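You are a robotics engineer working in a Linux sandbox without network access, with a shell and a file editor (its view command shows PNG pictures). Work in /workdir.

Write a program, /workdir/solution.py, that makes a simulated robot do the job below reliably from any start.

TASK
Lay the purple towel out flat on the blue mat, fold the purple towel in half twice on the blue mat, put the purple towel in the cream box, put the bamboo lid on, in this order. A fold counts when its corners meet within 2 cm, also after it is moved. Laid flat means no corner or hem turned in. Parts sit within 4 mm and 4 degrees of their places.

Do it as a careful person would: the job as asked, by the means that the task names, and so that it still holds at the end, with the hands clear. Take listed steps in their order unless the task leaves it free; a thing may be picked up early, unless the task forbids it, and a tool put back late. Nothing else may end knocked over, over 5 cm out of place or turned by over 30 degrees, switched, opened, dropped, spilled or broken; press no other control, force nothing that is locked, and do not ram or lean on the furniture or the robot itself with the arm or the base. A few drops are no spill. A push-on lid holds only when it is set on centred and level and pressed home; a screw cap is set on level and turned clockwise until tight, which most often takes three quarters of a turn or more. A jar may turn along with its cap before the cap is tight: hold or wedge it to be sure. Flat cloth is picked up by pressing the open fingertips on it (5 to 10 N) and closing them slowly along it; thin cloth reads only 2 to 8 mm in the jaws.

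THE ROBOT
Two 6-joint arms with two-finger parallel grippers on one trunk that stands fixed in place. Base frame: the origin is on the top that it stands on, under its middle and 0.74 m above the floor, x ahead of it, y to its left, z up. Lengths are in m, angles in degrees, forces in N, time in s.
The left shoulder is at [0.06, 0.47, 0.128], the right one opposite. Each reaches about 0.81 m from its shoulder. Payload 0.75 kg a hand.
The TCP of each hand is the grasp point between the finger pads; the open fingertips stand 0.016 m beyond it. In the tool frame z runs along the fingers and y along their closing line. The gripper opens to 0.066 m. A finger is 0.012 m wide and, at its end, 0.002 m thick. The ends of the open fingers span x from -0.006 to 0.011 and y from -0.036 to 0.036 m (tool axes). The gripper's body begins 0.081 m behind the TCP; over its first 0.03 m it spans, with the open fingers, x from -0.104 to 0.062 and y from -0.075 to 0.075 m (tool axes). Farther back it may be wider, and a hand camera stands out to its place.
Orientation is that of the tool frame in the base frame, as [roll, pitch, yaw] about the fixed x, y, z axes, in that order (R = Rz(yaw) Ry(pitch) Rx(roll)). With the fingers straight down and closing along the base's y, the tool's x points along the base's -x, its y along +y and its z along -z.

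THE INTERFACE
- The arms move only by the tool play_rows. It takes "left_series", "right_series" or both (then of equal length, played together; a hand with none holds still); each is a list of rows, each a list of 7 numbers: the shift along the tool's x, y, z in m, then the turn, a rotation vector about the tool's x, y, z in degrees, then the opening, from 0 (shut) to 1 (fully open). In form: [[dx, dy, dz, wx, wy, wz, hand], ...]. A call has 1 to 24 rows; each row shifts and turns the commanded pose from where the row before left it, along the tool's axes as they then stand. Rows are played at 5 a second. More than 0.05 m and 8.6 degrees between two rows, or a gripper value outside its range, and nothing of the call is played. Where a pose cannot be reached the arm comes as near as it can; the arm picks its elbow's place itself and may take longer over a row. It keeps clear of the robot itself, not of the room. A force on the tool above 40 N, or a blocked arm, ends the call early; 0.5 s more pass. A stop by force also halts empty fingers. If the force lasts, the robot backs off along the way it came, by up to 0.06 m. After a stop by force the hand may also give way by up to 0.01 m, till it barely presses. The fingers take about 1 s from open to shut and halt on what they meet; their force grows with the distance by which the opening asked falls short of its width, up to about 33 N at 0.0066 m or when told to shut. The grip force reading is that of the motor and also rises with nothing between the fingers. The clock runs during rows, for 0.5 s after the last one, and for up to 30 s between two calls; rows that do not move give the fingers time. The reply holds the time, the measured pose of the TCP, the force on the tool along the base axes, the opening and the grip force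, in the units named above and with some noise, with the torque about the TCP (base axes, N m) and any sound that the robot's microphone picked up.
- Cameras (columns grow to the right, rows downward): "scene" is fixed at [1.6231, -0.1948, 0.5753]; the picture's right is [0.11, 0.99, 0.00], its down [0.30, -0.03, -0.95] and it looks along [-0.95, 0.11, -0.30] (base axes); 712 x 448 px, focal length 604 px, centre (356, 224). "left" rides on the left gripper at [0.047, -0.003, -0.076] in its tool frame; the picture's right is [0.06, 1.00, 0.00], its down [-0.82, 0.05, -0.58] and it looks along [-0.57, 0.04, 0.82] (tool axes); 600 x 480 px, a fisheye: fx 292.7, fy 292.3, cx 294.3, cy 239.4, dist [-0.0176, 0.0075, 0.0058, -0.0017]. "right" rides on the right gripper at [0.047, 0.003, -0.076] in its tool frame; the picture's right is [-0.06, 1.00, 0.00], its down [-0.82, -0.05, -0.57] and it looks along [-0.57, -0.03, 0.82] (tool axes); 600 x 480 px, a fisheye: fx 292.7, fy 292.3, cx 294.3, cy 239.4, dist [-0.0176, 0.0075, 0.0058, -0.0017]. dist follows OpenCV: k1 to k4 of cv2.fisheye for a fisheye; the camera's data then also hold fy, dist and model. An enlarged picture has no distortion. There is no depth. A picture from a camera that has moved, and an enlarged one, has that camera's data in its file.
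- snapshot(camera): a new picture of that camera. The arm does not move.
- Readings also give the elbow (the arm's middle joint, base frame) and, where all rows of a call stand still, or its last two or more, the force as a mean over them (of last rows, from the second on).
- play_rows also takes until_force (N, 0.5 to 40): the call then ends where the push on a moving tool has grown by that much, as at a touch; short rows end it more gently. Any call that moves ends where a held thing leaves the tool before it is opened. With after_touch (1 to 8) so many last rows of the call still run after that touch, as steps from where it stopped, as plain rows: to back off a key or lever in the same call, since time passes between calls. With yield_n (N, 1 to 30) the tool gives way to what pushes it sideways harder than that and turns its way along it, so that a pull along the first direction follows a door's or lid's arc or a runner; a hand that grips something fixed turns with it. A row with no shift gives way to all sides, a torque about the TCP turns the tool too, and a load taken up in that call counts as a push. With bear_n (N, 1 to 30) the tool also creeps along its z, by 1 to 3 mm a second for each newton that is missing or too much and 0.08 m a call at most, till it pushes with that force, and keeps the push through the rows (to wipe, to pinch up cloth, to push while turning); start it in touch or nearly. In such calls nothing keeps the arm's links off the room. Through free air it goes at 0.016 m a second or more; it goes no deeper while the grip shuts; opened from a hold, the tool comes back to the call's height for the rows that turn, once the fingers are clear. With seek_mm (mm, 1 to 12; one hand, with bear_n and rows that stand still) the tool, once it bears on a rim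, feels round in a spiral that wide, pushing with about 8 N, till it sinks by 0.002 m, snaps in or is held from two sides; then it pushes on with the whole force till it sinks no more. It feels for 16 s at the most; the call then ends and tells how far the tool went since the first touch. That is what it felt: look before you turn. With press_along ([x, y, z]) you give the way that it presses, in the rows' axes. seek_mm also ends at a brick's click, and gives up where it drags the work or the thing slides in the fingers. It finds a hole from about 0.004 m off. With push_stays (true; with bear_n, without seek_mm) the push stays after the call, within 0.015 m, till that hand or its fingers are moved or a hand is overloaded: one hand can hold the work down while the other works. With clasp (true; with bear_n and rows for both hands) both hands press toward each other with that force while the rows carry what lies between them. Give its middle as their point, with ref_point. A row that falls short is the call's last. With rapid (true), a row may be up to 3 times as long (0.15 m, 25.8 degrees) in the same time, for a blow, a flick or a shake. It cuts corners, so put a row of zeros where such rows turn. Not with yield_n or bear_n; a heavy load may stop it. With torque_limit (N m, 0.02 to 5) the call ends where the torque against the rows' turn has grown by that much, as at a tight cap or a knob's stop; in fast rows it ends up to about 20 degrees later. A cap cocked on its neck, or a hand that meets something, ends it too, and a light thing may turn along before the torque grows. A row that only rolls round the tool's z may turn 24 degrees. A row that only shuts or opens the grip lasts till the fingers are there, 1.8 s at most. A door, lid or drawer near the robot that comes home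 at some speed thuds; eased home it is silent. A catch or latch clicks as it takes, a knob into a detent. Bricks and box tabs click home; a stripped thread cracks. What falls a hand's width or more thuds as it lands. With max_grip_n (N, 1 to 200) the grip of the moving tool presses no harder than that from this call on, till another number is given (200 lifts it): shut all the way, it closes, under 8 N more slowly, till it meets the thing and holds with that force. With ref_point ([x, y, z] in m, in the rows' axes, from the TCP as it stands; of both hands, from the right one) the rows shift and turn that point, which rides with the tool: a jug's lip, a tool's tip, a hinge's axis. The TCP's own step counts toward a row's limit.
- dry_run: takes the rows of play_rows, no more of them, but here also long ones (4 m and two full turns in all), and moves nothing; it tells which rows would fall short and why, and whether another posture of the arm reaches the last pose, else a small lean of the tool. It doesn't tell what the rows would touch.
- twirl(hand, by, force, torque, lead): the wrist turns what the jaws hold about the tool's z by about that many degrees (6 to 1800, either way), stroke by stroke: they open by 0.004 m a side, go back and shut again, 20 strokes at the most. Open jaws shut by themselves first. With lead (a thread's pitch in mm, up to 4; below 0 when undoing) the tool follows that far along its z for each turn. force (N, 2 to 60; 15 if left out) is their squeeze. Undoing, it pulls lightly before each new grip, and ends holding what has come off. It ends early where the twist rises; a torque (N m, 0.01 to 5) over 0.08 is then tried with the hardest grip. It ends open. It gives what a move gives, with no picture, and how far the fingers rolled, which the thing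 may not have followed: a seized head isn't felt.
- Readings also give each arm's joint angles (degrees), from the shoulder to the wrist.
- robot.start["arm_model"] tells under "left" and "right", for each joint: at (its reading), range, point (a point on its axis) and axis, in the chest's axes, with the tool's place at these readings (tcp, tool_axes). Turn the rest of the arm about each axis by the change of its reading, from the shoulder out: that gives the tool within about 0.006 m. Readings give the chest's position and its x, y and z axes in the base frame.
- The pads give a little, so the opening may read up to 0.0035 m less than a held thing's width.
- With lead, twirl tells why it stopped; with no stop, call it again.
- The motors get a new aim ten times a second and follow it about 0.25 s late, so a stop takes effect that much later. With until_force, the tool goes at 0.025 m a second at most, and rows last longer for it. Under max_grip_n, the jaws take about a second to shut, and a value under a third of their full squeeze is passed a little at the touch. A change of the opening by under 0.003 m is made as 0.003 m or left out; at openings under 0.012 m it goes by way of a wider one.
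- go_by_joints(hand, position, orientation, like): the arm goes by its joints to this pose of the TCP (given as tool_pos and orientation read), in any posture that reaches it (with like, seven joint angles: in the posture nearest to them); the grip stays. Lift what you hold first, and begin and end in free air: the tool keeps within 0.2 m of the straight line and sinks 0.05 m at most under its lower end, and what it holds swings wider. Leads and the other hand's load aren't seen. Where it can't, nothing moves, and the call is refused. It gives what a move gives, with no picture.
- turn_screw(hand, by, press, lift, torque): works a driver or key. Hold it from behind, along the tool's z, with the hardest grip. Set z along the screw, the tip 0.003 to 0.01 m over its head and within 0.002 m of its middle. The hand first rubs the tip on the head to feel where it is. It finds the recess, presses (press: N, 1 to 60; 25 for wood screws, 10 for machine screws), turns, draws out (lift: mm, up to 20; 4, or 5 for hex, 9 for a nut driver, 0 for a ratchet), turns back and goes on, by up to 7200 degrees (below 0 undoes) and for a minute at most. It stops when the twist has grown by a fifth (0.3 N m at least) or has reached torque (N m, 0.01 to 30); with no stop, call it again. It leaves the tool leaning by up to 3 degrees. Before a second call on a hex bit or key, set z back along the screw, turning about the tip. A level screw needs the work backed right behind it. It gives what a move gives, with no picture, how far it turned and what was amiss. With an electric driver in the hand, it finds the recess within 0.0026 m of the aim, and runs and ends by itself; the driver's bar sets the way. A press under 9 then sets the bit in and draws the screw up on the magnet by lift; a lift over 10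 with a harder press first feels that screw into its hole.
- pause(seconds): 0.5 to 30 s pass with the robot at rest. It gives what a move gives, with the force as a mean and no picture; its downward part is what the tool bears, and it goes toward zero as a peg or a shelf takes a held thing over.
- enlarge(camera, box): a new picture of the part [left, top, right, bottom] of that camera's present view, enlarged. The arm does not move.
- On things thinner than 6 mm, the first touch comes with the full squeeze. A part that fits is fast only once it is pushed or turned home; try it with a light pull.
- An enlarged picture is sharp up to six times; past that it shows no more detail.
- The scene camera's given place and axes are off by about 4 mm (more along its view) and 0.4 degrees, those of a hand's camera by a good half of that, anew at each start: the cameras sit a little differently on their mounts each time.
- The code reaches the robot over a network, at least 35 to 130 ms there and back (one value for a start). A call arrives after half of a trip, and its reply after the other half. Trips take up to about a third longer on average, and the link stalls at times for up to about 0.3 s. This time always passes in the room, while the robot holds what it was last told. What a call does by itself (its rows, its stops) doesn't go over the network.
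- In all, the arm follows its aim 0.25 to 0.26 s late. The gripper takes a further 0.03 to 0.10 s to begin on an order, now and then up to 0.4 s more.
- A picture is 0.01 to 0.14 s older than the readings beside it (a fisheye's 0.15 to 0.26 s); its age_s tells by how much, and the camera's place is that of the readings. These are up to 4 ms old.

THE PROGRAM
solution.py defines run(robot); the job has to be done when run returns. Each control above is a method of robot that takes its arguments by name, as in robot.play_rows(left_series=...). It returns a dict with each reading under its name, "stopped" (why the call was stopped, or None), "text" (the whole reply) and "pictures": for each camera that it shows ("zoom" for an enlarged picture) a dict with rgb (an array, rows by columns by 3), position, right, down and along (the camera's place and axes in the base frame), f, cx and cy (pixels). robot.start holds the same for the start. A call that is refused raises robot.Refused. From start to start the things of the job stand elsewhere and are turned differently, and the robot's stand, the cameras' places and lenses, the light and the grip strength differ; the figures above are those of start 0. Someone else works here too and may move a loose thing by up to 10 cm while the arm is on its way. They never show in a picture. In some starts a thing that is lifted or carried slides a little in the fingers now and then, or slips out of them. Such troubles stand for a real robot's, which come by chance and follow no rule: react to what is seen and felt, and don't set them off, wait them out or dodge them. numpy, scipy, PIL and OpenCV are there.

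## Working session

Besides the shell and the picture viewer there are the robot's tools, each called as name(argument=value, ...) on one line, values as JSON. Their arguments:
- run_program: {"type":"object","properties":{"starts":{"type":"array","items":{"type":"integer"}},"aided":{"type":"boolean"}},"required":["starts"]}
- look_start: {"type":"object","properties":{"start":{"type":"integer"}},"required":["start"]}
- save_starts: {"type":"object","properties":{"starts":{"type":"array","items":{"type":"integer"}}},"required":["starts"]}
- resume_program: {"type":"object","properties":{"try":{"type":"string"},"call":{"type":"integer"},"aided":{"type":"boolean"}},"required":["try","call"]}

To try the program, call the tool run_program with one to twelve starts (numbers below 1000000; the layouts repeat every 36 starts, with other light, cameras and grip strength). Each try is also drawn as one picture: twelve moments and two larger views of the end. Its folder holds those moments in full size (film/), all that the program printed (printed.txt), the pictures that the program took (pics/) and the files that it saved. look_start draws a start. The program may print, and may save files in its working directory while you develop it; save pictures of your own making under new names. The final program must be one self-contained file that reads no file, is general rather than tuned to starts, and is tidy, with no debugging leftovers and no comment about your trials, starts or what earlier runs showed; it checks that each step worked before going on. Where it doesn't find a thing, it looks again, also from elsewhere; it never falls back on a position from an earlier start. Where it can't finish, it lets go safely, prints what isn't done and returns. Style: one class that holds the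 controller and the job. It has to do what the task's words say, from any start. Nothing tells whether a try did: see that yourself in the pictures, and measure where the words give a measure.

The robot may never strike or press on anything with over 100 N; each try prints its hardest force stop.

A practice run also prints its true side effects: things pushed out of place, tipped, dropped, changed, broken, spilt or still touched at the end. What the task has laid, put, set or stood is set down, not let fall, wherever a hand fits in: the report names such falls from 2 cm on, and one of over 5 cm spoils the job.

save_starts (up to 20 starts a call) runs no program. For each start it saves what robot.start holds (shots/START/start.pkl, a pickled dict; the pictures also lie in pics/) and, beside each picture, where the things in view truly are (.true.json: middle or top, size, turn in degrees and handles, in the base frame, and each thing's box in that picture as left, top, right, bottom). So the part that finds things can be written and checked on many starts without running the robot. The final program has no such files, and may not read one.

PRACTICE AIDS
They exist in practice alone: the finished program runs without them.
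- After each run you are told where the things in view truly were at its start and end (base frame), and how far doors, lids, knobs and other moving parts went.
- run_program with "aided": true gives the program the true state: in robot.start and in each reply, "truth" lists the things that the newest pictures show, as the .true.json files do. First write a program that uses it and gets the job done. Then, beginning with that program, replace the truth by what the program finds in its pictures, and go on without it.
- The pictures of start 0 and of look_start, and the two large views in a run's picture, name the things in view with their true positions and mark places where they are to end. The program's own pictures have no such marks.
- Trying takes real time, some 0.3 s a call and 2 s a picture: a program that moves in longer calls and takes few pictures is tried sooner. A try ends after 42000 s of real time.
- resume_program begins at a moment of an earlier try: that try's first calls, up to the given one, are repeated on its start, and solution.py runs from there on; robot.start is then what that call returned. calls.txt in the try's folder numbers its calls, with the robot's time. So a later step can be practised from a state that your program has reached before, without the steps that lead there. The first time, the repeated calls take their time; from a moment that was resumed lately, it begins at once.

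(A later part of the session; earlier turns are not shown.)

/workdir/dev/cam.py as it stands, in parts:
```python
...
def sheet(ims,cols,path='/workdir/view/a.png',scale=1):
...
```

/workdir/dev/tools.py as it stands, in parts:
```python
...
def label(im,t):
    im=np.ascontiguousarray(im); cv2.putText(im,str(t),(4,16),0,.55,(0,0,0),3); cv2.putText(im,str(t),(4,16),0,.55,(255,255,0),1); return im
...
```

View /workdir/runs/098_start110/film.png

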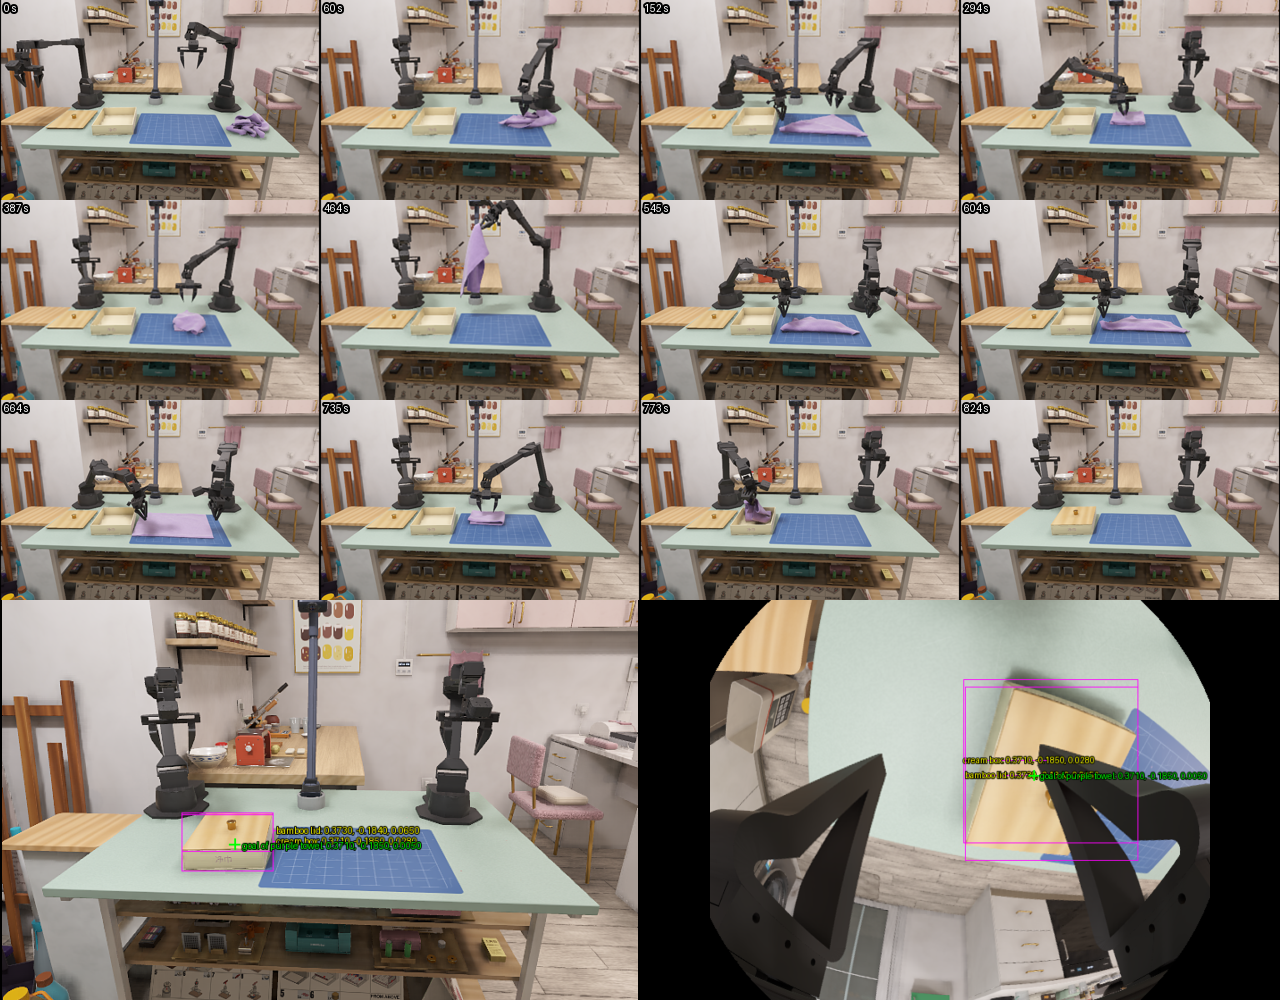

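```bash
cd /workdir; ls runs/098_start110 | head; ls runs/098_start110/pics | wc -l; ls runs/098_start110/pics | grep png | tail -40 | tr '\n' ' '; tail -100 runs/098_start110/calls.txt | cut -c1-110; cat dev/t_meet.py; cat dev/tools.py
```

```text
calls.txt
film
film.png
pics
printed.txt
solution.py
298
448_right.png 451_left.png 452_right.png 465_scene.png 466_scene.png 469_left.png 470_right.png 473_left.png 474_right.png 482_left.png 483_right.png 490_scene.png 491_scene.png 494_left.png 495_right.png 498_left.png 499_right.png 502_left.png 509_left.png 520_scene.png 521_scene.png 525_left.png 526_right.png 529_right.png 532_right.png 533_scene.png 536_right.png 546_scene.png 549_scene.png 555_right.png 556_scene.png 559_right.png 562_right.png 563_scene.png 566_right.png 569_right.png 572_right.png 577_right.png 578_scene.png 586_right.png 447 694.3 s play_rows
448 695.2 s play_rows
449 696.3 s pause
450 696.4 s snapshot
451 696.6 s snapshot
452 700.8 s play_rows
453 701.9 s pause
454 702.0 s snapshot
455 702.1 s snapshot
456 704.6 s play_rows
457 705.7 s pause
458 705.7 s snapshot
459 706.0 s snapshot
460 708.9 s play_rows
461 710.0 s pause
462 710.1 s snapshot
463 711.2 s play_rows
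464 712.0 s play_rows
465 713.4 s play_rows
466 717.2 s play_rows
467 720.1 s play_rows
468 721.2 s pause
469 721.3 s snapshot
470 723.0 s play_rows
471 723.8 s play_rows
472 724.6 s play_rows
473 727.2 s play_rows
474 728.6 s play_rows
475 730.2 s play_rows
476 733.2 s play_rows
477 734.2 s play_rows
478 735.3 s pause
479 735.4 s snapshot
480 735.6 s snapshot
481 738.2 s play_rows
482 741.0 s play_rows
483 742.1 s pause
484 742.2 s snapshot
485 742.3 s snapshot
486 744.8 s play_rows
487 745.9 s pause
488 745.9 s snapshot
489 748.6 s play_rows
490 749.7 s pause
491 749.8 s snapshot
492 750.1 s snapshot
493 753.1 s play_rows
494 754.2 s pause
495 754.2 s snapshot
496 755.2 s play_rows
497 756.0 s play_rows
498 756.8 s play_rows
499 758.1 s play_rows
500 762.0 s play_rows
501 763.0 s play_rows
502 765.2 s play_rows
503 769.6 s play_rows
504 770.7 s pause
505 770.8 s snapshot
506 772.3 s play_rows
507 773.3 s pause
508 773.4 s snapshot
509 775.5 s play_rows
510 778.1 s play_rows
511 779.1 s play_rows
512 782.3 s play_rows
513 783.4 s pause
514 783.5 s snapshot
515 783.8 s snapshot
516 787.3 s play_rows
517 788.4 s pause
518 788.5 s snapshot
519 792.1 s play_rows
520 793.1 s pause
521 793.2 s snapshot
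522 793.5 s snapshot
523 795.5 s play_rows
524 796.6 s pause
525 796.7 s snapshot
526 799.4 s play_rows
527 800.5 s pause
528 800.6 s snapshot
529 802.7 s play_rows
530 803.8 s pause
531 803.8 s snapshot
532 804.8 s play_rows
533 806.2 s play_rows
534 808.8 s play_rows
535 809.9 s pause
536 810.0 s snapshot
537 810.1 s snapshot
538 811.0 s play_rows
539 811.8 s play_rows
540 817.0 s play_rows
541 818.8 s play_rows
542 819.6 s play_rows
543 820.9 s play_rows
544 822.0 s pause
545 822.0 s snapshot
546 824.3 s play_rows
exec(open('/workdir/dev/tools.py').read())
ims=[]
for n in sys.argv[1:]:
  for d in runs(n):
    V,C=load(d)
    for x in pickle.load(open(d+'/notes.pkl','rb')):
        if x[0]=='meet' and x[4][1]==2 and x[2]<len(V):
            e=next(e for e in V[x[2]:] if e['name']=='right'); ims.append(label(e['rgb'][20:330,170:590].copy(),f"{n} {d.split('start')[1]} #{x[1]}"))
sheet(ims,4)
exec(open('/workdir/dev/core.py').read())
exec('def sheet'+open('/workdir/dev/cam.py').read().split('def sheet')[1])
import pickle,glob,os,re,sys,time
np.set_printoptions(precision=4,suppress=True,linewidth=200)
def runs(n): return sorted(glob.glob(f'/workdir/runs/{int(n):03d}_*'),key=lambda s:int(re.search(r'start(\d+)',s).group(1)))
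def load(d): return pickle.load(open(d+'/log.pkl','rb'))
def toview(e):
    pic=dict(rgb=e['rgb'],position=e['at'],right=e['axes'][:,0],down=e['axes'][:,1],along=e['axes'][:,2],f=e['focal'][0],fy=e['focal'][1],cx=e['centre'][0],cy=e['centre'][1])
    if e['fisheye'] is not None: pic.update(model='fisheye',dist=e['fisheye'])
    return make_view(pic,e['cast'])
def label(im,t):
    im=np.ascontiguousarray(im); cv2.putText(im,str(t),(4,16),0,.55,(0,0,0),3); cv2.putText(im,str(t),(4,16),0,.55,(255,255,0),1); return im
def topv(v,x0=.08,x1=.6,y0=-.2,y1=.62,res=.0015,z=.003,img=None):
    X,Y=np.meshgrid(np.arange(x0,x1,res),np.arange(y0,y1,res),indexing='ij')
    return sample(v.rgb if img is None else img,project(v,np.stack([X,Y,0*X+z],-1))).astype(np.uint8)
def crop(v,c=(.33,.2,.15),half=.36,size=(400,300)):
    q=project(v,np.array(c)); s=half*v.focal[0]/np.linalg.norm(v.at-c)
    k=size[0]/(2*s); M=np.array([[k,0,size[0]/2-k*q[0]],[0,k,size[1]/2-k*q[1]]])
    return cv2.warpAffine(v.rgb,M,size,flags=cv2.INTER_CUBIC)
def tcorners(e):
    t=[t for t in (e['truth'] or []) if t['name']=='purple towel']
    return np.array(t[0]['own_corners']) if t else None
exec(open('/workdir/dev/sight.py').read())
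def L(n,s): return load(f'/workdir/runs/{n:03d}_start{s}')
def tr(e,name):
    t=[t for t in (e['truth'] or []) if t['name']==name]
    return t[-1] if t else None
def show(V,idx,cols=3,size=None):
    sheet([label(V[i]['rgb'].copy() if size is None else cv2.resize(V[i]['rgb'],size,interpolation=cv2.INTER_AREA),f"{i} {V[i]['name']} {V[i].get('step','')}") for i in idx],cols)
def draw(v,pose,half=CASE_HALF,im=None,col=(255,0,0)):
    im=v.rgb.copy() if im is None else im
    t=np.linspace(-1,1,33); o=np.ones_like(t)
    P=np.concatenate([np.stack(p,-1) for p in ((o,t),(-o,t),(t,o),(t,-o))])*half
    for q in project(v,pose[:3]+P@axes_of(pose)[:,:2].T): cv2.circle(im,(int(round(q[0])),int(round(q[1]))),1,col,-1)
    return im
```

```bash
cd /workdir; python - <<'E'
exec(open('/workdir/dev/tools.py').read())
d='runs/098_start110/pics/'
ims=[label(cv2.imread(d+n+'.png')[...,::-1].copy(),n) for n in ('526_right','529_right','536_right','555_right','559_right','562_right')]
sheet(ims,3)
E
```

```text
(no output)
```

View /workdir/view/a.png

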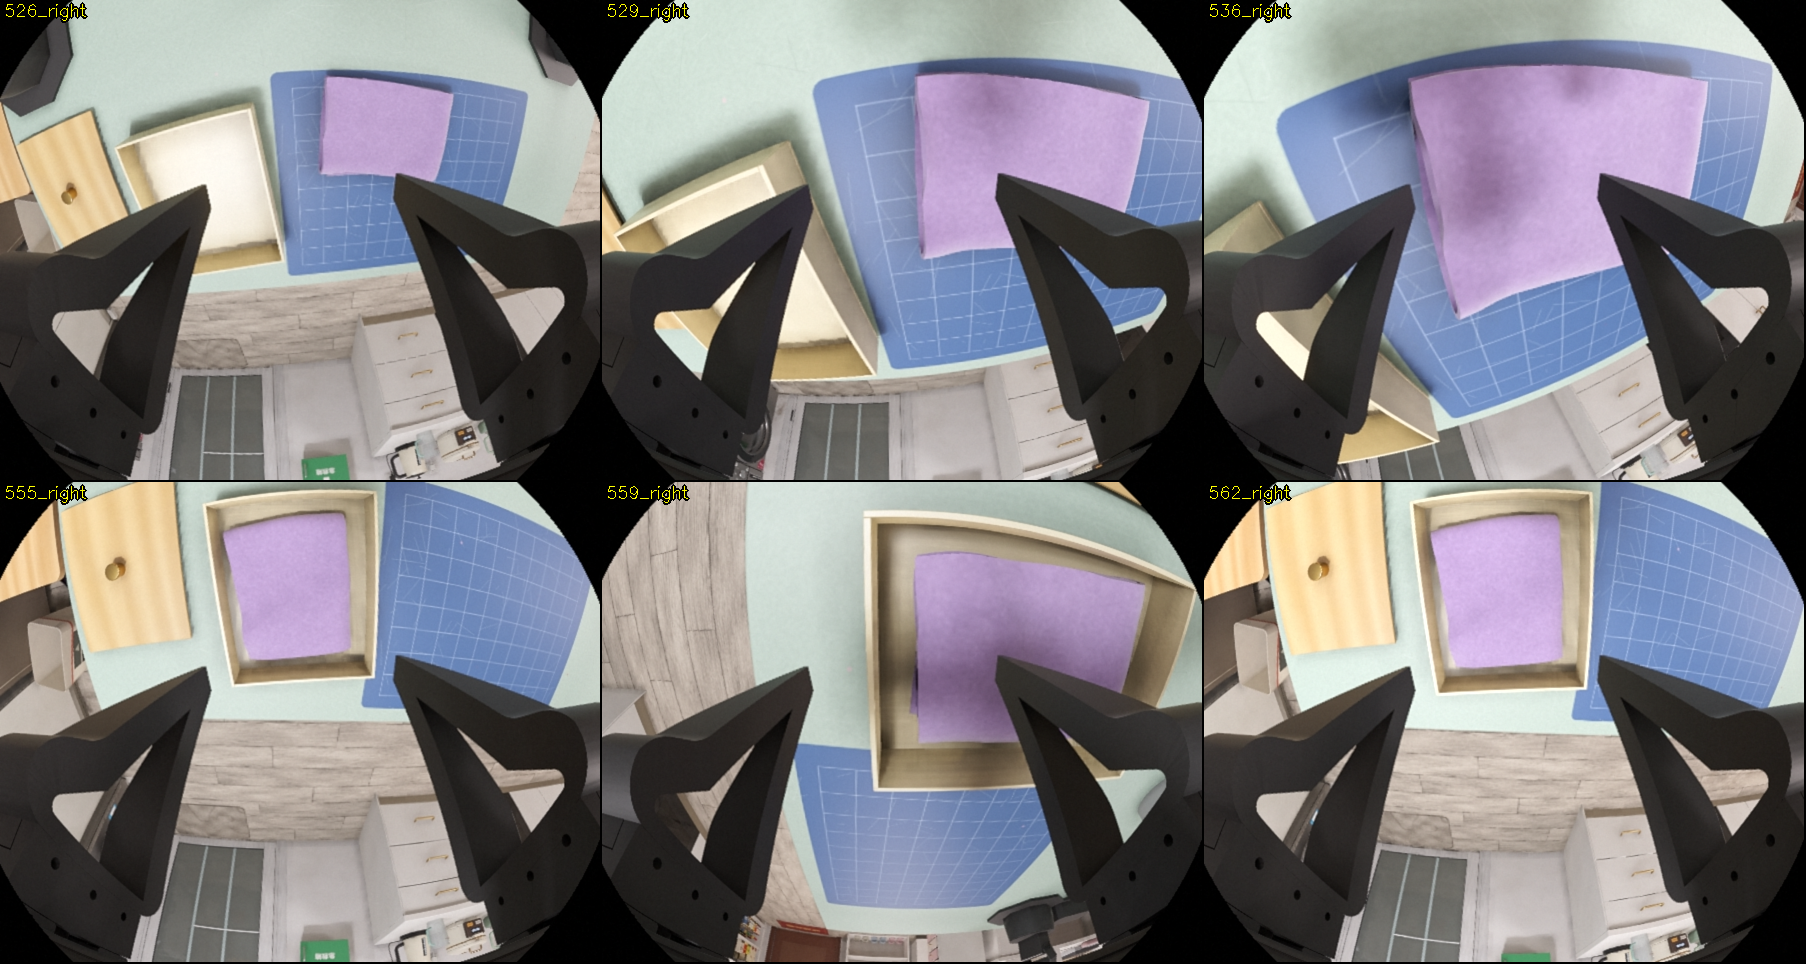

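```bash
cd /workdir; python - <<'E'
exec(open('/workdir/dev/tools.py').read())
d='runs/098_start110/pics/'
def c(n,x,y,w=110,h=110): return label(cv2.resize(cv2.imread(d+n+'.png')[y:y+h,x:x+w,::-1],(550,550),interpolation=cv2.INTER_CUBIC),n)
ims=[c('498_left',150,40,300,300),c('499_right',150,40,300,300),c('509_left',150,40,300,300),c('529_right',280,50),c('536_right',180,60),c('559_right',280,50)]
sheet(ims,3)
E
```

```text
(no output)
```

View /workdir/view/a.png

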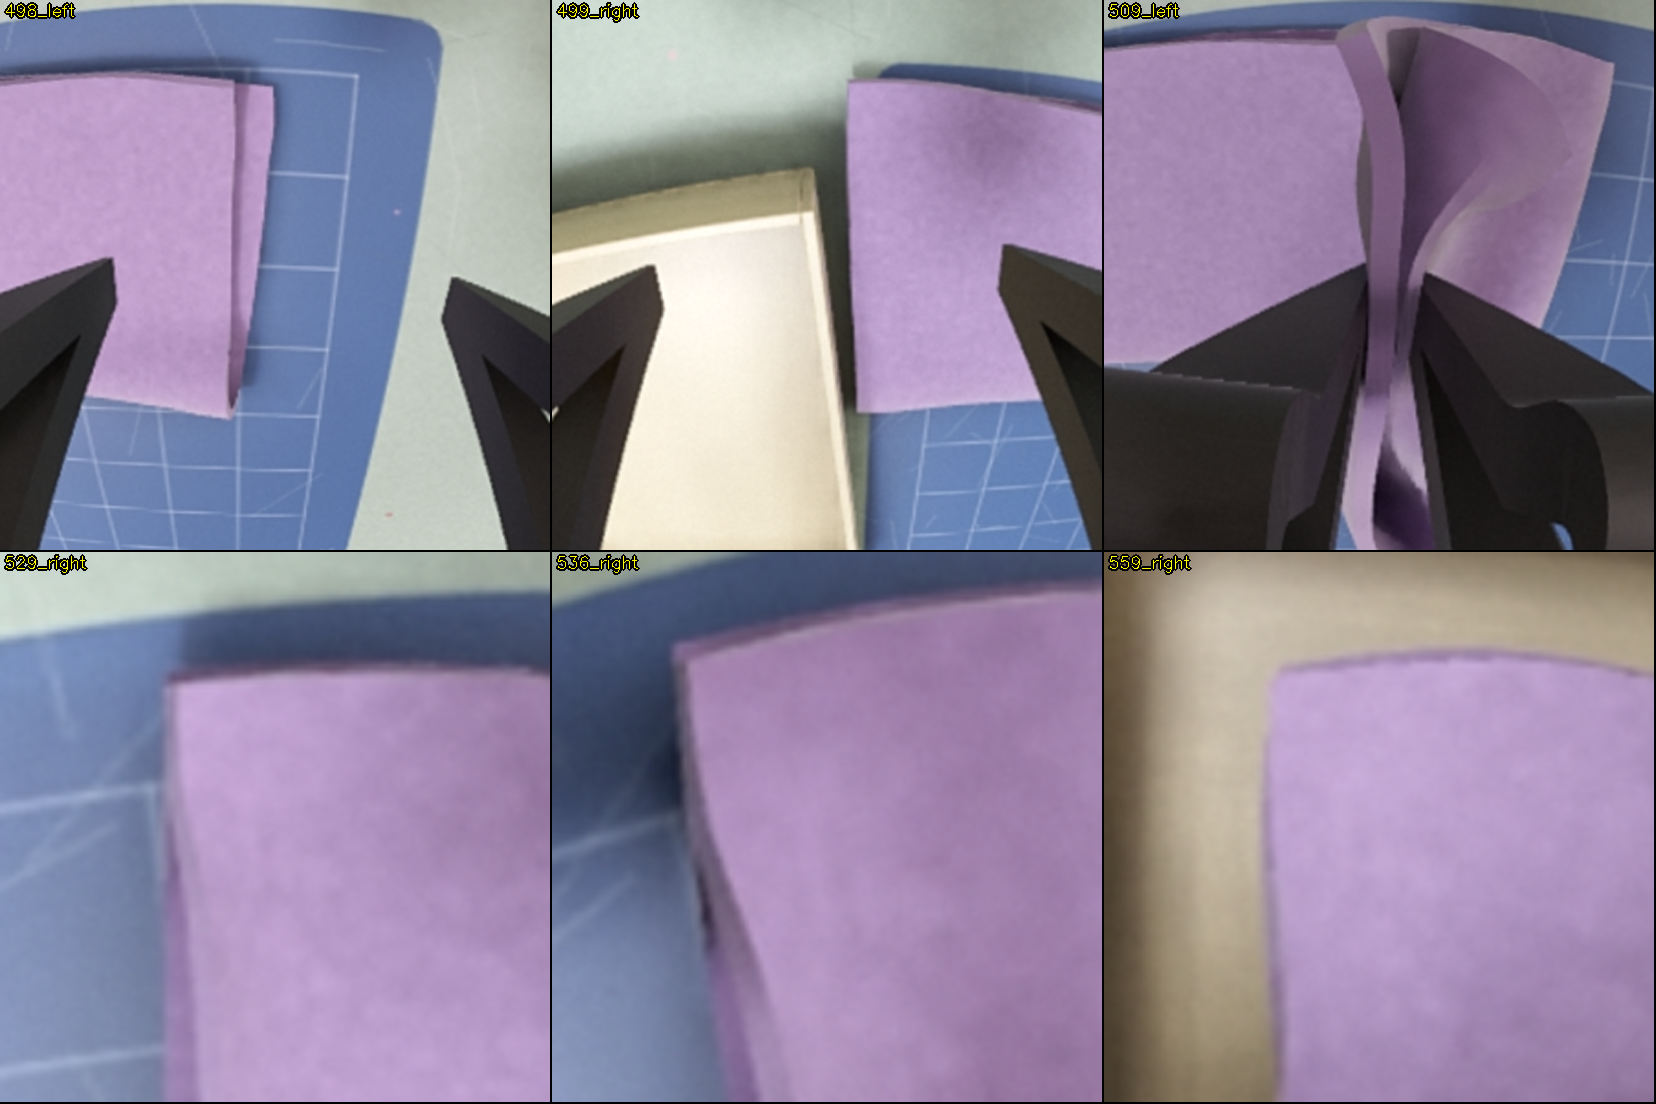

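```bash
cd /workdir/dev; cat t_all.py; grep -n "FOLD_SHIFT, " core_v1[0-4].py; python t_all.py 82 83 84 85 86 87 88 89 90 91 92 93 2>&1 | cut -c1-200 | tail -70
```

```text
exec(open('/workdir/dev/t_fold.py').read().split("if __name__")[0])
import ast
f=lambda a: str((np.asarray(a)*1000).round().astype(int).tolist()).replace(', ',' ')
def table(n,s):
    txt=open(f'/workdir/runs/{n:03d}_start{s}/log.txt').read().split('\n'); gaps=[]
    for l in txt:
        if l.startswith('  GAP'): gaps.append(l[6:].strip())
        m=re.match(r'  MEET (\w+) (\d) sides (\[.*?\]) (\[.*?\]) corners (\[\[.*\]\])',l)
        if not m: continue
        P=np.array(ast.literal_eval(m.group(5))); sides=ast.literal_eval(m.group(3))
        if m.group(2)=='1':
            o=np.argsort(P[:,1]); R,Lf=P[o[:2]],P[o[2:]]; R=R[np.argsort(R[:,2])]; Lf=Lf[np.argsort(Lf[:,2])]
            al=unit(R[0,:2]-Lf[0,:2]); M=np.array([al,-across(al)])
            print(n,s,'F1',m.group(1),'B-A (right,over): left',f(M@(Lf[1]-Lf[0])[:2]),'right',f(M@(R[1]-R[0])[:2]),f(sides),gaps)
        else:
            P=P[np.argsort(P[:,2])]; inbox=sides[0]<sides[1]
            if inbox:
                yaw=float(re.findall(r"BOX \[[^,]*,[^,]*,[^,]*, (-?[\d.]+)",'\n'.join(txt))[-1]); w=heading(yaw)
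            else: w=np.array([0,1.])
            M=np.array([w,across(w)])
            print(n,s,'  BOX' if inbox else ' F2',m.group(1),'(in,out)',f((P[1:,:2]-P[0,:2])@M.T),'z',f(P[:,2]),'spread',round(1000*np.linalg.norm(P[:,None,:2]-P[:,:2],axis=-1).max()),f(sides),gaps)
        gaps=[]
for n in sys.argv[1:]:
    for d in runs(n): table(int(n),int(d.split('start')[1]))
core_v10.py:32:FOLD_SHIFT, FOLD_INSET, STACK_INSET, STACK_SKEW = 0.0105, 0.025, 0.035, 9
core_v11.py:33:FOLD_SHIFT, FOLD_INSET, STACK_INSET, STACK_SKEW = 0.0115, 0.05, 0.035, 9
core_v12.py:33:FOLD_SHIFT, FOLD_INSET = 0.0115, 0.05
core_v13.py:33:FOLD_SHIFT, FOLD_INSET, STACK_INSET, STACK_SKEW = 0.0115, 0.05, 0.043, 10
core_v14.py:33:FOLD_SHIFT, FOLD_INSET, STACK_INSET, STACK_SKEW = 0.0105, 0.05, 0.043, 10
82 52 F1 True B-A (right,over): left [13 0] right [9 -5] [396 139 393 140] ['[-2.6, 15.7] 15.9', '[-4.3, -2.7] 5.1']
82 52  F2 True (in,out) [[-7 -2] [-10 2] [9 -2]] z [3 9 14 20] spread 19 [192 142 188 143] ['[5.6, 12.8] 14.0']
82 53 F1 True B-A (right,over): left [14 3] right [11 -2] [398 143 389 134] ['[-2.8, 14.5] 14.8', '[-2.8, -4.8] 5.6']
82 53  F2 False (in,out) [[-7 2] [-9 -3] [3 -15]] z [5 11 20 22] spread 20 [195 138 183 143] ['[14.2, 12.0] 18.6']
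82 53 F1 True B-A (right,over): left [11 6] right [10 -5] [400 138 393 134] ['[-9.2, 14.5] 17.2', '[-2.3, -5.8] 6.2']
82 54 F1 True B-A (right,over): left [7 1] right [6 0] [394 141 389 139] ['[-1.0, 9.7] 9.8', '[-5.2, -2.2] 5.6']
82 54  F2 True (in,out) [[-3 2] [-5 5] [14 0]] z [3 9 15 23] spread 20 [193 140 181 140] ['[2.0, 17.7] 17.9']
82 54   BOX True (in,out) [[-6 -7] [-9 -6] [7 0]] z [9 14 20 26] spread 17 [140 194 138 175] ['[-1.4, 15.5] 15.6']
82 55 F1 True B-A (right,over): left [16 4] right [9 -4] [400 140 387 137] ['[-6.7, 16.2] 17.6', '[-7.8, -1.4] 7.9']
82 55  F2 False (in,out) [[-10 -1] [-20 2] [-11 -4]] z [3 9 14 27] spread 20 [196 141 187 137] ['[2.7, 11.5] 11.8']
82 55 F1 True B-A (right,over): left [12 5] right [6 -5] [393 141 391 132] ['[-5.9, 12.9] 14.2', '[6.9, -8.9] 11.3']
82 55  F2 True (in,out) [[-6 -5] [-7 3] [-1 -1]] z [3 9 13 30] spread 8 [189 143 183 141] ['[1.1, 5.2] 5.3']
91 52   BOX False (in,out) [[-14 -5] [-12 -4] [-20 5]] z [11 13 19 26] spread 21 [144 195 126 190] ['[1.5, 27.1] 27.1']
92 40   BOX True (in,out) [[6 -7] [6 -3] [-2 7]] z [8 11 17 28] spread 16 [143 173 142 190] ['[9.9, 13.7] 16.9']
93 56 F1 True B-A (right,over): left [18 3] right [14 -4] [402 141 390 136] ['[-3.5, 17.2] 17.5', '[-1.3, -6.3] 6.4']
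93 56  F2 True (in,out) [[-13 -2] [-16 -4] [-3 -10]] z [4 10 16 30] spread 16 [194 140 186 142] ['[3.8, 12.9] 13.5']
93 56   BOX True (in,out) [[4 -2] [10 2] [1 6]] z [12 16 20 41] spread 10 [142 187 132 183] ['[4.4, 14.3] 15.0']
93 57 F1 True B-A (right,over): left [15 -1] right [13 0] [397 140 388 137] ['[-0.7, 14.9] 14.9', '[-1.4, -5.2] 5.4']
93 57  F2 True (in,out) [[-13 2] [-18 1] [-6 -4]] z [3 8 13 24] spread 18 [193 146 178 143] ['[4.1, 12.0] 12.7']
93 57   BOX True (in,out) [[-10 3] [5 -3] [-2 -1]] z [8 9 11 27] spread 16 [146 186 142 176] ['[1.3, 12.3] 12.4']
93 58 F1 True B-A (right,over): left [13 4] right [10 -4] [399 140 392 136] ['[-5.8, 14.5] 15.6', '[-2.2, -4.1] 4.7']
93 58  F2 False (in,out) [[-10 -2] [-15 -2] [-1 -13]] z [3 9 14 21] spread 18 [196 139 183 142] ['[11.1, 13.1] 17.1']
93 59 F1 True B-A (right,over): left [9 -1] right [9 -3] [398 141 387 135] ['[-0.9, 10.2] 10.2', '[-1.2, -3.1] 3.3']
93 59  F2 False (in,out) [[-9 1] [-18 -4] [2 -10]] z [3 8 16 20] spread 21 [198 139 174 127] ['[3.4, 19.5] 19.8']
93 59 F1 True B-A (right,over): left [5 2] right [4 3] [394 140 390 141] ['[-4.5, 8.1] 9.3', '[-1.0, -3.4] 3.6']
93 59  F2 True (in,out) [[-4 5] [-4 10] [6 7]] z [3 12 19 28] spread 11 [191 139 181 136] ['[0.3, 7.5] 7.5']
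```

```bash
cd /workdir/dev; cat devjob.py; cat x_any.py; cat x_funcs.py | head -120
```

```text
import os, sys, time, pickle, re, traceback
np.set_printoptions(precision=4, suppress=True, linewidth=220)
START = int(re.search(r'start(\d+)', os.getcwd()).group(1))
LOG = open('log.txt', 'w', buffering=1)
def say(*a): print(*a, file=LOG)
_print = print
def print(*a, **k):
    _print(*a, **k)
    if 'file' not in k: _print('PRINT', *a, file=LOG)
def r3(a, n=3): return np.round(np.asarray(a, float), n).tolist()
CAP = 480
class Spy:
    def __init__(s, robot, n=0):
        s._r = robot; s.start = robot.start; s.Refused = robot.Refused; s.n = n; s.truth = robot.start.get('truth'); s.calls = []; s.t = robot.start.get('t', 0); s.known = {}; s.lidlog = False
    def __getattr__(s, name):
        def f(**k):
            t = time.time()
            if s.t > CAP: raise KeyboardInterrupt('cap')
            try: r = getattr(s._r, name)(**k)
            except s.Refused as e:
                say('REFUSED', name, e); raise
            s.n += 1; s.t = r.get('t', s.t)
            if r.get('truth'):
                s.truth = r['truth']
                for th in r['truth']: s.known[th['name']] = th
            s.calls.append((name, k, {a: b for a, b in r.items() if a not in ('pictures', 'text')} | {'offsets': dict(s.job.offsets)}))
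            if name == 'play_rows' and s.lidlog:
                say('      lid', *[(t['centre'], t['yaw'], t['tilt']) for t in r.get('truth') or [] if t['name'] in ('bamboo lid', 'cream box') and 'centre' in t])
            if name == 'play_rows':
                hs = [h for h in HANDS if h + '_series' in k]
                say(f'    #{s.n} t{r["t"]} w{time.time()-t:.0f} n{len(k[hs[0]+"_series"])}', *[f"|{h[0]} {r[h+'_tool_pos']} {r[h+'_orientation']} F{r[h+'_contact_force']} o{r[h+'_opening']} g{r[h+'_finger_force']}" for h in hs], (r['stopped'] or '')[:90],
                    *[l[:200] for l in r['text'].split('\n') if 'reach' in l or 'sound' in l or 'hear' in l])
            return r
        return f
class Dev(TowelJob):
    def __init__(s, robot, n=0):
        super().__init__(Spy(robot, n)); s.views = []; s.notes = []; s.robot.job = s
    def err(s, h): return error_model(h, *read_pose(s.reading, h)) @ s.offsets[h]
    def tw(s):
        t = s.robot.known.get('purple towel')
        return '' if t is None else f"corners {r3(t['own_corners'])} open {t.get('lies_open')}"
    def picture(s, camera):
        v = super().picture(camera)
        if camera == 'scene':
            say(f'    #{s.robot.n} scene v{len(s.views)}'); s.keep('scene', v)
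        return v
    def look(s, hand, *a, **k):
        t = time.process_time()
        v = super().look(hand, *a, **k)
        say(f'    #{s.robot.n} look', hand, f'v{len(s.views)}', v.exact, (s.err(hand)[:3] * 1000).round(1), np.degrees(s.err(hand)[3:]).round(1), 'th', r3(np.degrees(s.offsets[hand][:6]),1), r3(s.offsets[hand][6:]*1000,0), 'pose', s.pose(hand).round(3), f'cpu {time.process_time()-t:.1f}')
        s.keep(hand, v); return v
    def keep(s, name, v):
        s.views.append(dict(name=name, call=s.robot.n, step=getattr(s, '_step', ''), rgb=v.rgb, at=v.at.copy(), axes=v.axes, focal=v.focal, centre=v.centre, fisheye=v.fisheye, cast=s.cast.get(name, (0, 0)), truth=s.robot.truth,
                            poses={h: s.pose(h) for h in HANDS}, mat=None if s.mat is None else s.mat.copy(), box=s.box, reading={a: b for a, b in s.reading.items() if a not in ('pictures', 'text')}, error={h: s.err(h) for h in HANDS}, offsets=dict(s.offsets)))
    def state(s): return {k: v for k, v in vars(s).items() if k not in ('robot', 'views', 'reading', 'notes', 'box_seen')}
    def progress(s, towel, *a):
        r = super().progress(towel, *a)
        quad, sides = quad_of(towel)
        say('  PROGRESS', a, '->', r, 'quad', r3(quad), 'sides', r3(sides), 'area', round(towel.area, 4), 'unseen', int(towel.unseen.sum()), 'creases', len(towel.creases), 'flaws', r3([c.flaw for c in corners_of(towel)], 1))
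        say('  TRUTH', s.tw())
        s.notes.append(('towel', s.robot.n, len(s.views), towel, r))
        return r
    def corners_meet(s, towel, indices, folds, *a):
        s.notes.append(('meet', s.robot.n, len(s.views), towel, (indices, folds)))
        r = super().corners_meet(towel, indices, folds, *a); say('  MEET', r, folds, 'sides', r3(quad_of(towel)[1]), s.overreach, s.tw()); return r
    def box_moved(s):
        r = super().box_moved(); say('  MOVED?', r, [(t['centre'], t['yaw']) for n, t in s.robot.known.items() if n == 'cream box']); return r
    def save(s): pickle.dump((s.views, s.robot.calls), open('log.pkl', 'wb')); pickle.dump(s.notes, open('notes.pkl', 'wb'))
def _logged(name):
    def f(s, *a, **k):
        say(f'STEP {name} at #{s.robot.n} t{s.robot.t} v{len(s.views)}')
        os.makedirs('states', exist_ok=True); pickle.dump((s.state(), a), open(f'states/{s.robot.n}_{name}.pkl', 'wb'))
        before, s._step = getattr(s, '_step', ''), name
        s.robot.lidlog |= name == 'grip_knob'
        try: return getattr(TowelJob, name)(s, *a, **k)
        except Setback as e:
            say(f'SETBACK in {name}: {e}'); raise
        finally:
            s._step = before
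            if name in ('find_box', 'put_lid_on', 'grip_knob', 'work_in'):
                say('  BOX', r3(s.box, 4) if s.box is not None else None, 'lid', r3(s.lid, 4) if s.lid is not None else None, [(n, {k: v for k, v in t.items() if k in ('centre', 'middle', 'turn', 'turn_deg', 'yaw', 'tilt')}) for n, t in s.robot.known.items() if n in ('cream box', 'bamboo lid')])
            if name == 'put_in_box': say('  INBOX', s.tw())
            if name in ('spread', 'fold_across', 'fold_along', 'put_in_box', 'put_lid_on'): s.save()
    return f
for _n in 'find_mat find_box survey make_room spread shake_out hang_by_tip take_tail lay_by_diagonal lay_out fold_across fold_along slide_clear put_in_box scoop release_stack put_lid_on grip_knob work_in put_lid_back recover'.split():
    if hasattr(TowelJob, _n): setattr(Dev, _n, _logged(_n))
_fit_rectangle = fit_rectangle
def fit_rectangle(view, image, half, pose, *a):
    p, h = _fit_rectangle(view, image, half, pose, *a); say('      fit', r3(p[:3], 4), r3(p[3:], 2), r3(h, 2)); return p, h
_corner_gap = corner_gap
def corner_gap(*a):
    r = _corner_gap(*a); say('  GAP', r3(r * 1000, 1), round(1000 * np.linalg.norm(r), 1)); return r
def run(robot):
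    j = Dev(robot)
    try: experiment(j)
    except (Exception, KeyboardInterrupt):
        traceback.print_exc(limit=-3); traceback.print_exc(file=LOG)
    say('END', j.robot.t); j.save()
def experiment(j): j.run()

def experiment(j):
    global CAP
    CAP = 3000
    import json
    k = int(open('/workdir/dev/k.txt').read()); open('/workdir/dev/k.txt', 'w').write(str(k + 1))
    plan = json.load(open('/workdir/dev/plan.json'))[k]; print('VARIANT', plan)
    st, args = pickle.load(open('/workdir/runs/' + plan[0] + '.pkl', 'rb')); vars(j).update(st); j.mat_doubt = np.zeros((6, 6))
    for th in j.robot.truth or []: j.robot.known[th['name']] = th
    ORD = []; Z = []; f = lambda a: str((np.asarray(a) * 1000).round().astype(int).tolist()).replace(', ', ' ')
    def true():
        c = np.array(j.robot.known['purple towel']['own_corners'])
        if not ORD: ORD.extend(np.argsort(c[:, 2]))
        return c[ORD]
    def rep(tag, way, hand='right'):
        c = true(); R = np.array([[way[0], way[1], 0], [-way[1], way[0], 0], [0, 0, 1]]); t = j.robot.known['purple towel']
        print(tag, f"o{j.reading[hand + '_opening']*1000:.1f}", 'tip', f(j.pose(hand)[:3]), 'bottom', f(c[0]), 'rel', f((c[1:] - c[0]) @ R.T), 'top', t['top_z'], 'spread', round(1000 * np.linalg.norm(c[:, None, :2] - c[:, :2], axis=-1).max()))
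    def shot(tag, hand='right'):
        Z.append((tag, j.picture(hand).rgb)); pickle.dump(Z, open('zoom.pkl', 'wb'))
    space = globals() | locals()
    exec(open('/workdir/dev/x_funcs.py').read(), space)
    exec(plan[1], space)
def order2():
    c = np.array(j.robot.known['purple towel']['own_corners']); o = np.argsort(c[:, 1]); ORD.extend([*o[:2][np.argsort(c[o[:2], 2])], *o[2:][np.argsort(-c[o[2:], 2])]])
def zoom(tag, at, half=60):
    j.reading = j.robot.pause(seconds=0.5); j.just_moved = False
    q = project(j.box_seen, np.array(at)); box = [int(q[0] - half), int(q[1] - 0.75 * half), int(q[0] + half), int(q[1] + 0.75 * half)]
    Z.append((tag, j.robot.enlarge(camera='scene', box=box)['pictures']['zoom']['rgb'])); pickle.dump(Z, open('zoom.pkl', 'wb'))
def fold():
    j.box_seen = j.picture('scene'); order2(); j.fold_along(args[0]); rep('MAT', np.array([0, 1.]), 'left')
def carry(inset=0.035, shots=False, laying=LAYING, boxed=True):
    towel = j.survey(4 * LAYER); near_right, near_left, far_left, far_right = quad_of(towel)[0]
    inward = unit(near_left + far_left - near_right - far_right); edge = near_right + inset * unit(far_right - near_right); home = edge + 0.08 * inward
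    way, middle = -heading(j.box[3] - 9), j.box[:2] - 0.021 * across(heading(j.box[3]))
    if not boxed: way, middle = heading(bearing(inward) - 9), home
    j.scoop('right', towel, edge, inward, 4); rep('scooped', inward)
    if shots: zoom('scooped', [*edge + 0.05 * inward, 0.03])
    j.carry_stack(home, inward, [(-0.028, 0.055), (-0.01, 0.08), (0.04, 0.16), (0.04, 0.25)]); rep('hanging', inward)
    if shots: zoom('hanging', [*home + 0.04 * inward, 0.19], 80)
    j.carry_stack(middle, way, laying[:4]); j.carry_stack(middle, way, laying[4:]); rep('laid', way)
    if shots and not boxed: zoom('laid', [*edge + 0.06 * inward, 0.03])
    return way
def jaws(way, start, end, tilts, drift, n=10, **k):
    pin = j.inner_tip('right', way, start); j.holding.clear()
    j.play({'right': [pinning(pin - [*drift * s * way, 0], way, start + s * (end - start), tilts[0] + s * (tilts[1] - tilts[0])) for s in np.linspace(0, 1, n + 1)[1:]]}, **k)
    rep('opened', way); print('   pin moved', f((j.inner_tip('right', way, end) - pin)[:2] @ way), 'z', f(j.inner_tip('right', way, end)[2])); return pin
def lift(way, tag='UP', o=FULL_OPENING):
    pin = j.inner_tip('right', way, o)
    j.move({'right': [pinning(pin + [0, 0, rise], way, o, 2) for rise in (0.004, 0.06)]}); rep(tag, way)
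def smooth(way, pin, ahead=0.04, force=3, drift=0.008, floor=0.005):
    at = np.array([*pin[:2] + ahead * way, 0])
    j.move({'right': [pinning(at + [0, 0, h], way, 0.012, 0) for h in (0.07, floor + 4 * LAYER)]}, grip=0.012 / FULL_OPENING)
    j.play({'right': [[*j.pose('right'), 0.012 / FULL_OPENING]] * 3}, bear_n=force); rep('pressed', way)
    jaws(way, 0.012, FULL_OPENING, (0, 0), drift, bear_n=force); lift(way, 'SMOOTH')
HEM = [(0.05, 0.2), (0.05, 0.135), (0.035, 0.105), (0.0, 0.075), (-0.022, 0.055), (-0.03, 0.042), (-0.027, 0.024)]
def hem(inset=0.095, shots=True, laying=HEM, boxed=False):
    towel = j.survey(4 * LAYER); near_right, near_left, far_left, far_right = quad_of(towel)[0]
    inward = unit(far_left + far_right - near_right - near_left); edge = near_right + inset * unit(near_left - near_right); home = edge + 0.0715 * inward
    rep('BEFORE', inward)
    way, middle = (across(heading(j.box[3])), j.box[:2] + (0.095 - inset) * heading(j.box[3]) + 0.01 * across(heading(j.box[3]))) if boxed else (inward, home)
    j.scoop('right', towel, edge, inward, 4); rep('scooped', inward)
    if shots: zoom('scooped', [*edge + 0.05 * inward, 0.03])
    j.carry_stack(home, inward, [(-0.02, 0.055), (-0.005, 0.08), (0.03, 0.14), (0.03, 0.2)]); rep('hanging', inward)
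    if shots: zoom('hanging', [*home + 0.03 * inward, 0.15], 70); shot('hanging')
    j.carry_stack(middle, way, laying[:4]); j.carry_stack(middle, way, laying[4:]); rep('laid', way)
    if shots and not boxed: zoom('laid', [*edge + 0.06 * inward, 0.03])
    return way

def held(p, z, bear, tilt, roll=0):
    w = heading(bear); return swung('right', posture('right', p, z, yaw_across(w)), tilt * w + roll * across(w))
def rel(tag, way):
    c = true(); p = j.pose('right'); R = np.array([[way[0], way[1], 0], [-way[1], way[0], 0], [0, 0, 1]])
    print(tag, f"o{j.reading['right_opening']*1000:.1f} z{p[2]*1000:.0f} lean", (R[:2, :2] @ p[4:]).round().astype(int), 'Ar-tip', f((c[0] - p[:3]) @ R.T), 'rel', f((c[1:] - c[0]) @ R.T), 'top', j.robot.known['purple towel']['top_z'], 'spread', round(1000 * np.linalg.norm(c[:, None, :2] - c[:, :2], axis=-1).max()))
def box(share=0.5, hang=0, lay=None, shots=True, off=0.008):
    towel = j.survey(4 * LAYER); near_right, near_left, far_left, far_right = quad_of(towel)[0]
    inward = unit(far_left + far_right - near_right - near_left); edge = near_right + share * (near_left - near_right); home = edge + 0.0715 * inward; b0 = bearing(inward)
    way = -across(heading(j.box[3])); b1 = bearing(way); middle = j.box[:2] + off * way + (share - 0.5) * 0.189 * across(way)
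    Z.append(('mat', j.views[-1]['rgb'])); j.scoop('right', towel, edge, inward, 4); rel('scooped', inward)
    j.move({'right': [held(home + a * inward, z, b0, t) for a, z, t in ((-0.02, 0.05, 15), (-0.005, 0.08, max(hang, 0)))]}, grip=0); rel('low', inward)
    j.move({'right': [held(home + 0.01 * inward, z, b0 + d, hang) for z, d in ((0.12, -10), (0.16, -50), (0.21, -90))]}, grip=0); rel('lifted', heading(b0 - 90))
    lay = lay or [(0.035, 0.22, hang, 0), (0.05, 0.14, hang, 0), (0.04, 0.108, hang, 0), (0.0, 0.075, hang, 0), (-0.022, 0.055, hang / 2 + 5, 0), (-0.03, 0.042, 15, 0), (-0.027, 0.024, 21, 0)]
    for part in (lay[:1], lay[1:3], lay[3:4], lay[4:5], lay[5:]):
        j.move({'right': [held(middle + a * way + l * across(way), z, b1, t) for a, z, t, l in part]}, grip=0); rel('stage', way)
        if shots and part[0] in (lay[0], lay[3]): zoom('stage', j.pose('right')[:3] - [0, 0, 0.03], 70)
    if shots: zoom('laid', j.pose('right')[:3], 60)
    j.release_stack(way); rel('UP', way)
    j.travel({'right': posture('right', j.box[:2] - 0.03 * heading(j.box[3]), 0.2, j.box[3])}); shot('in box')
def pat(hand, spot, yaw, floor=0, force=4, grip=0.7, tag='pat', way=np.array([0, 1.])):
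    j.move({hand: [posture(hand, spot, floor + h, yaw) for h in (0.06, 4 * LAYER)]}, grip=grip)
    j.play({hand: [[*j.pose(hand), grip]] * 4}, bear_n=force)
    j.move({hand: [j.pose(hand) + [0, 0, 0.05, 0, 0, 0]]}); rep(tag, way, hand)
def pat2(*insets):
    c = true()[0]
    for a, b in insets: pat('left', c[:2] + [a, b], 0)
def patbox(*places):
    way = -across(heading(j.box[3]))
    for a, l in places: pat('right', j.box[:2] + a * way + l * across(way), j.box[3], 0.004, way=way)
def lay(t=-5, drag=1):
    return [(a, z, tt, drag * l) for a, z, tt, l in [(0.035,0.22,t,-0.03),(0.05,0.14,t,-0.03),(0.042,0.108,t,-0.03),(0.003,0.075,t,-0.03),(-0.022,0.055,t/2+6,-0.025),(-0.032,0.04,15,-0.012),(-0.031,0.028,21,0.005),(-0.026,0.024,21,0.016)]]
def spath(t):
    s = (t - 21) / 44
    return [(0.08 - 0.027 * s, 0.2, t), (0.08 - 0.027 * s, 0.175, t), (0.062 - 0.022 * s, 0.148 - 0.013 * s, t), (0.012 - 0.012 * s, 0.1 - 0.005 * s, t), (-0.027 - 0.004 * s, 0.07, min(t, 55)), (-0.038 - 0.003 * s, 0.052, min(t, 42)), (-0.035, 0.024, 21)]
def loose(t=65, inset=0.035, skew=9, boxed=False, shots=True, path=None, off=(0, 0.021)):
    towel = j.survey(4 * LAYER); near_right, near_left, far_left, far_right = quad_of(towel)[0]
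    inward = unit(near_left + far_left - near_right - far_right); edge = near_right + inset * unit(far_right - near_right); home = edge + 0.08 * inward; b0 = bearing(inward)
    b1, middle = b0 - skew, home
    if boxed: b1 = j.box[3] - skew; middle = j.box[:2] + off[0] * heading(j.box[3]) + off[1] * across(heading(j.box[3]))
    way = heading(b1)
    def at(p, z, b, tilt):
        q = posture('right', p, z, b - 90); return swung('right', q, max(tilt - q[4:] @ heading(b), 0) * heading(b))
    rel('BEFORE', inward); j.scoop('right', towel, edge, inward, 4); rel('scooped', inward); assert j.reading['right_opening'] > 0.008
    j.move({'right': [at(home + a * inward, z, b0, 21) for a, z in ((-0.028, 0.055), (-0.01, 0.08), (0.04, 0.16), (0.04, 0.24))]}, grip=0)
    path = path or spath(t)
    if boxed: j.move({'right': [at(middle + path[0][0] * way, 0.25, b1, path[0][2])]}, grip=0)
    for n, part in enumerate((path[:2], path[2:4], path[4:7], path[7:])):
        if not part: continue
        j.move({'right': [at(middle + a * way, z, b1, tt) for a, z, tt in part]}, grip=0); rel('stage', way)
        if shots: zoom('stage', [*middle + 0.02 * way, 0.06 if n else 0.1], 70)
    j.release_stack(way); rel('UP', heading(b1 + skew))
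    if shots: zoom('up', [*middle, 0.04], 70)
    if boxed: j.travel({'right': posture('right', j.box[:2] - 0.03 * heading(j.box[3]), 0.2, j.box[3])}); shot('in box')
def clear():
    middle = true()[0][:2] + [0.071, 0.094]; yaw = 0
    right = max(left_wall(j.box)[:, 1].max() + 0.07, j.mat[1] - MAT_HALF[1] + 0.03)
    shift = np.maximum([j.mat[0] - 0.09, right + FOLDED_TWICE[0] / 2] - middle, 0)
    if np.linalg.norm(shift) > 0.008:
        j.move({"left": [posture("left", middle, height, yaw) for height in (0.06, 3 * LAYER)]}, grip=1.0)
        here = j.pose("left")
        j.play({"left": [[*here + [*share * shift, 0, 0, 0, 0], 1] for share in [0] * 3 + [*np.linspace(0, 1, 9)]]}, bear_n=3)
        j.move({"left": [j.pose("left") + [0, 0, 0.05, 0, 0, 0]]})
def dpath(t=21, drag=0.03, z=0.02):
    return [(a + 0.01, h, tt) for a, h, tt in spath(t)] + [(-0.025 - drag * s, z, 21) for s in (0.33, 0.67, 1)]
def go(): j.box_seen = j.picture('scene')
def real():
    towel = j.survey(4 * LAYER); rel('BEFORE', np.array([0, 1.])); print('quad', f(quad_of(towel)[0]))
    try: j.put_in_box(towel); print('OK')
    except Setback as e: print('SETBACK', e)
    rel('BOXED', -heading(j.box[3])); v = [v for v in j.views if v['step'] == 'find_box' and v['name'] == 'right'][-1]; Z.append(('box', v['rgb'])); Z.append(('last', j.views[-1]['rgb'])); pickle.dump(Z, open('zoom.pkl', 'wb'))
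    print('Ar in box', f((true()[0][:2] - j.box[:2]) @ turn(j.box[3])[:2, :2]))
def nip(hand, spot, yaw, grip, force, rows=12):
    j.move({hand: [posture(hand, spot, h, yaw) for h in (0.06, 0.04)]}, grip=grip)
    j.play({hand: [[*j.pose(hand), row] for row in [grip] * rows + [0]]}, bear_n=force); o = j.reading[hand + '_opening']; z = j.pose(hand)[2]
```

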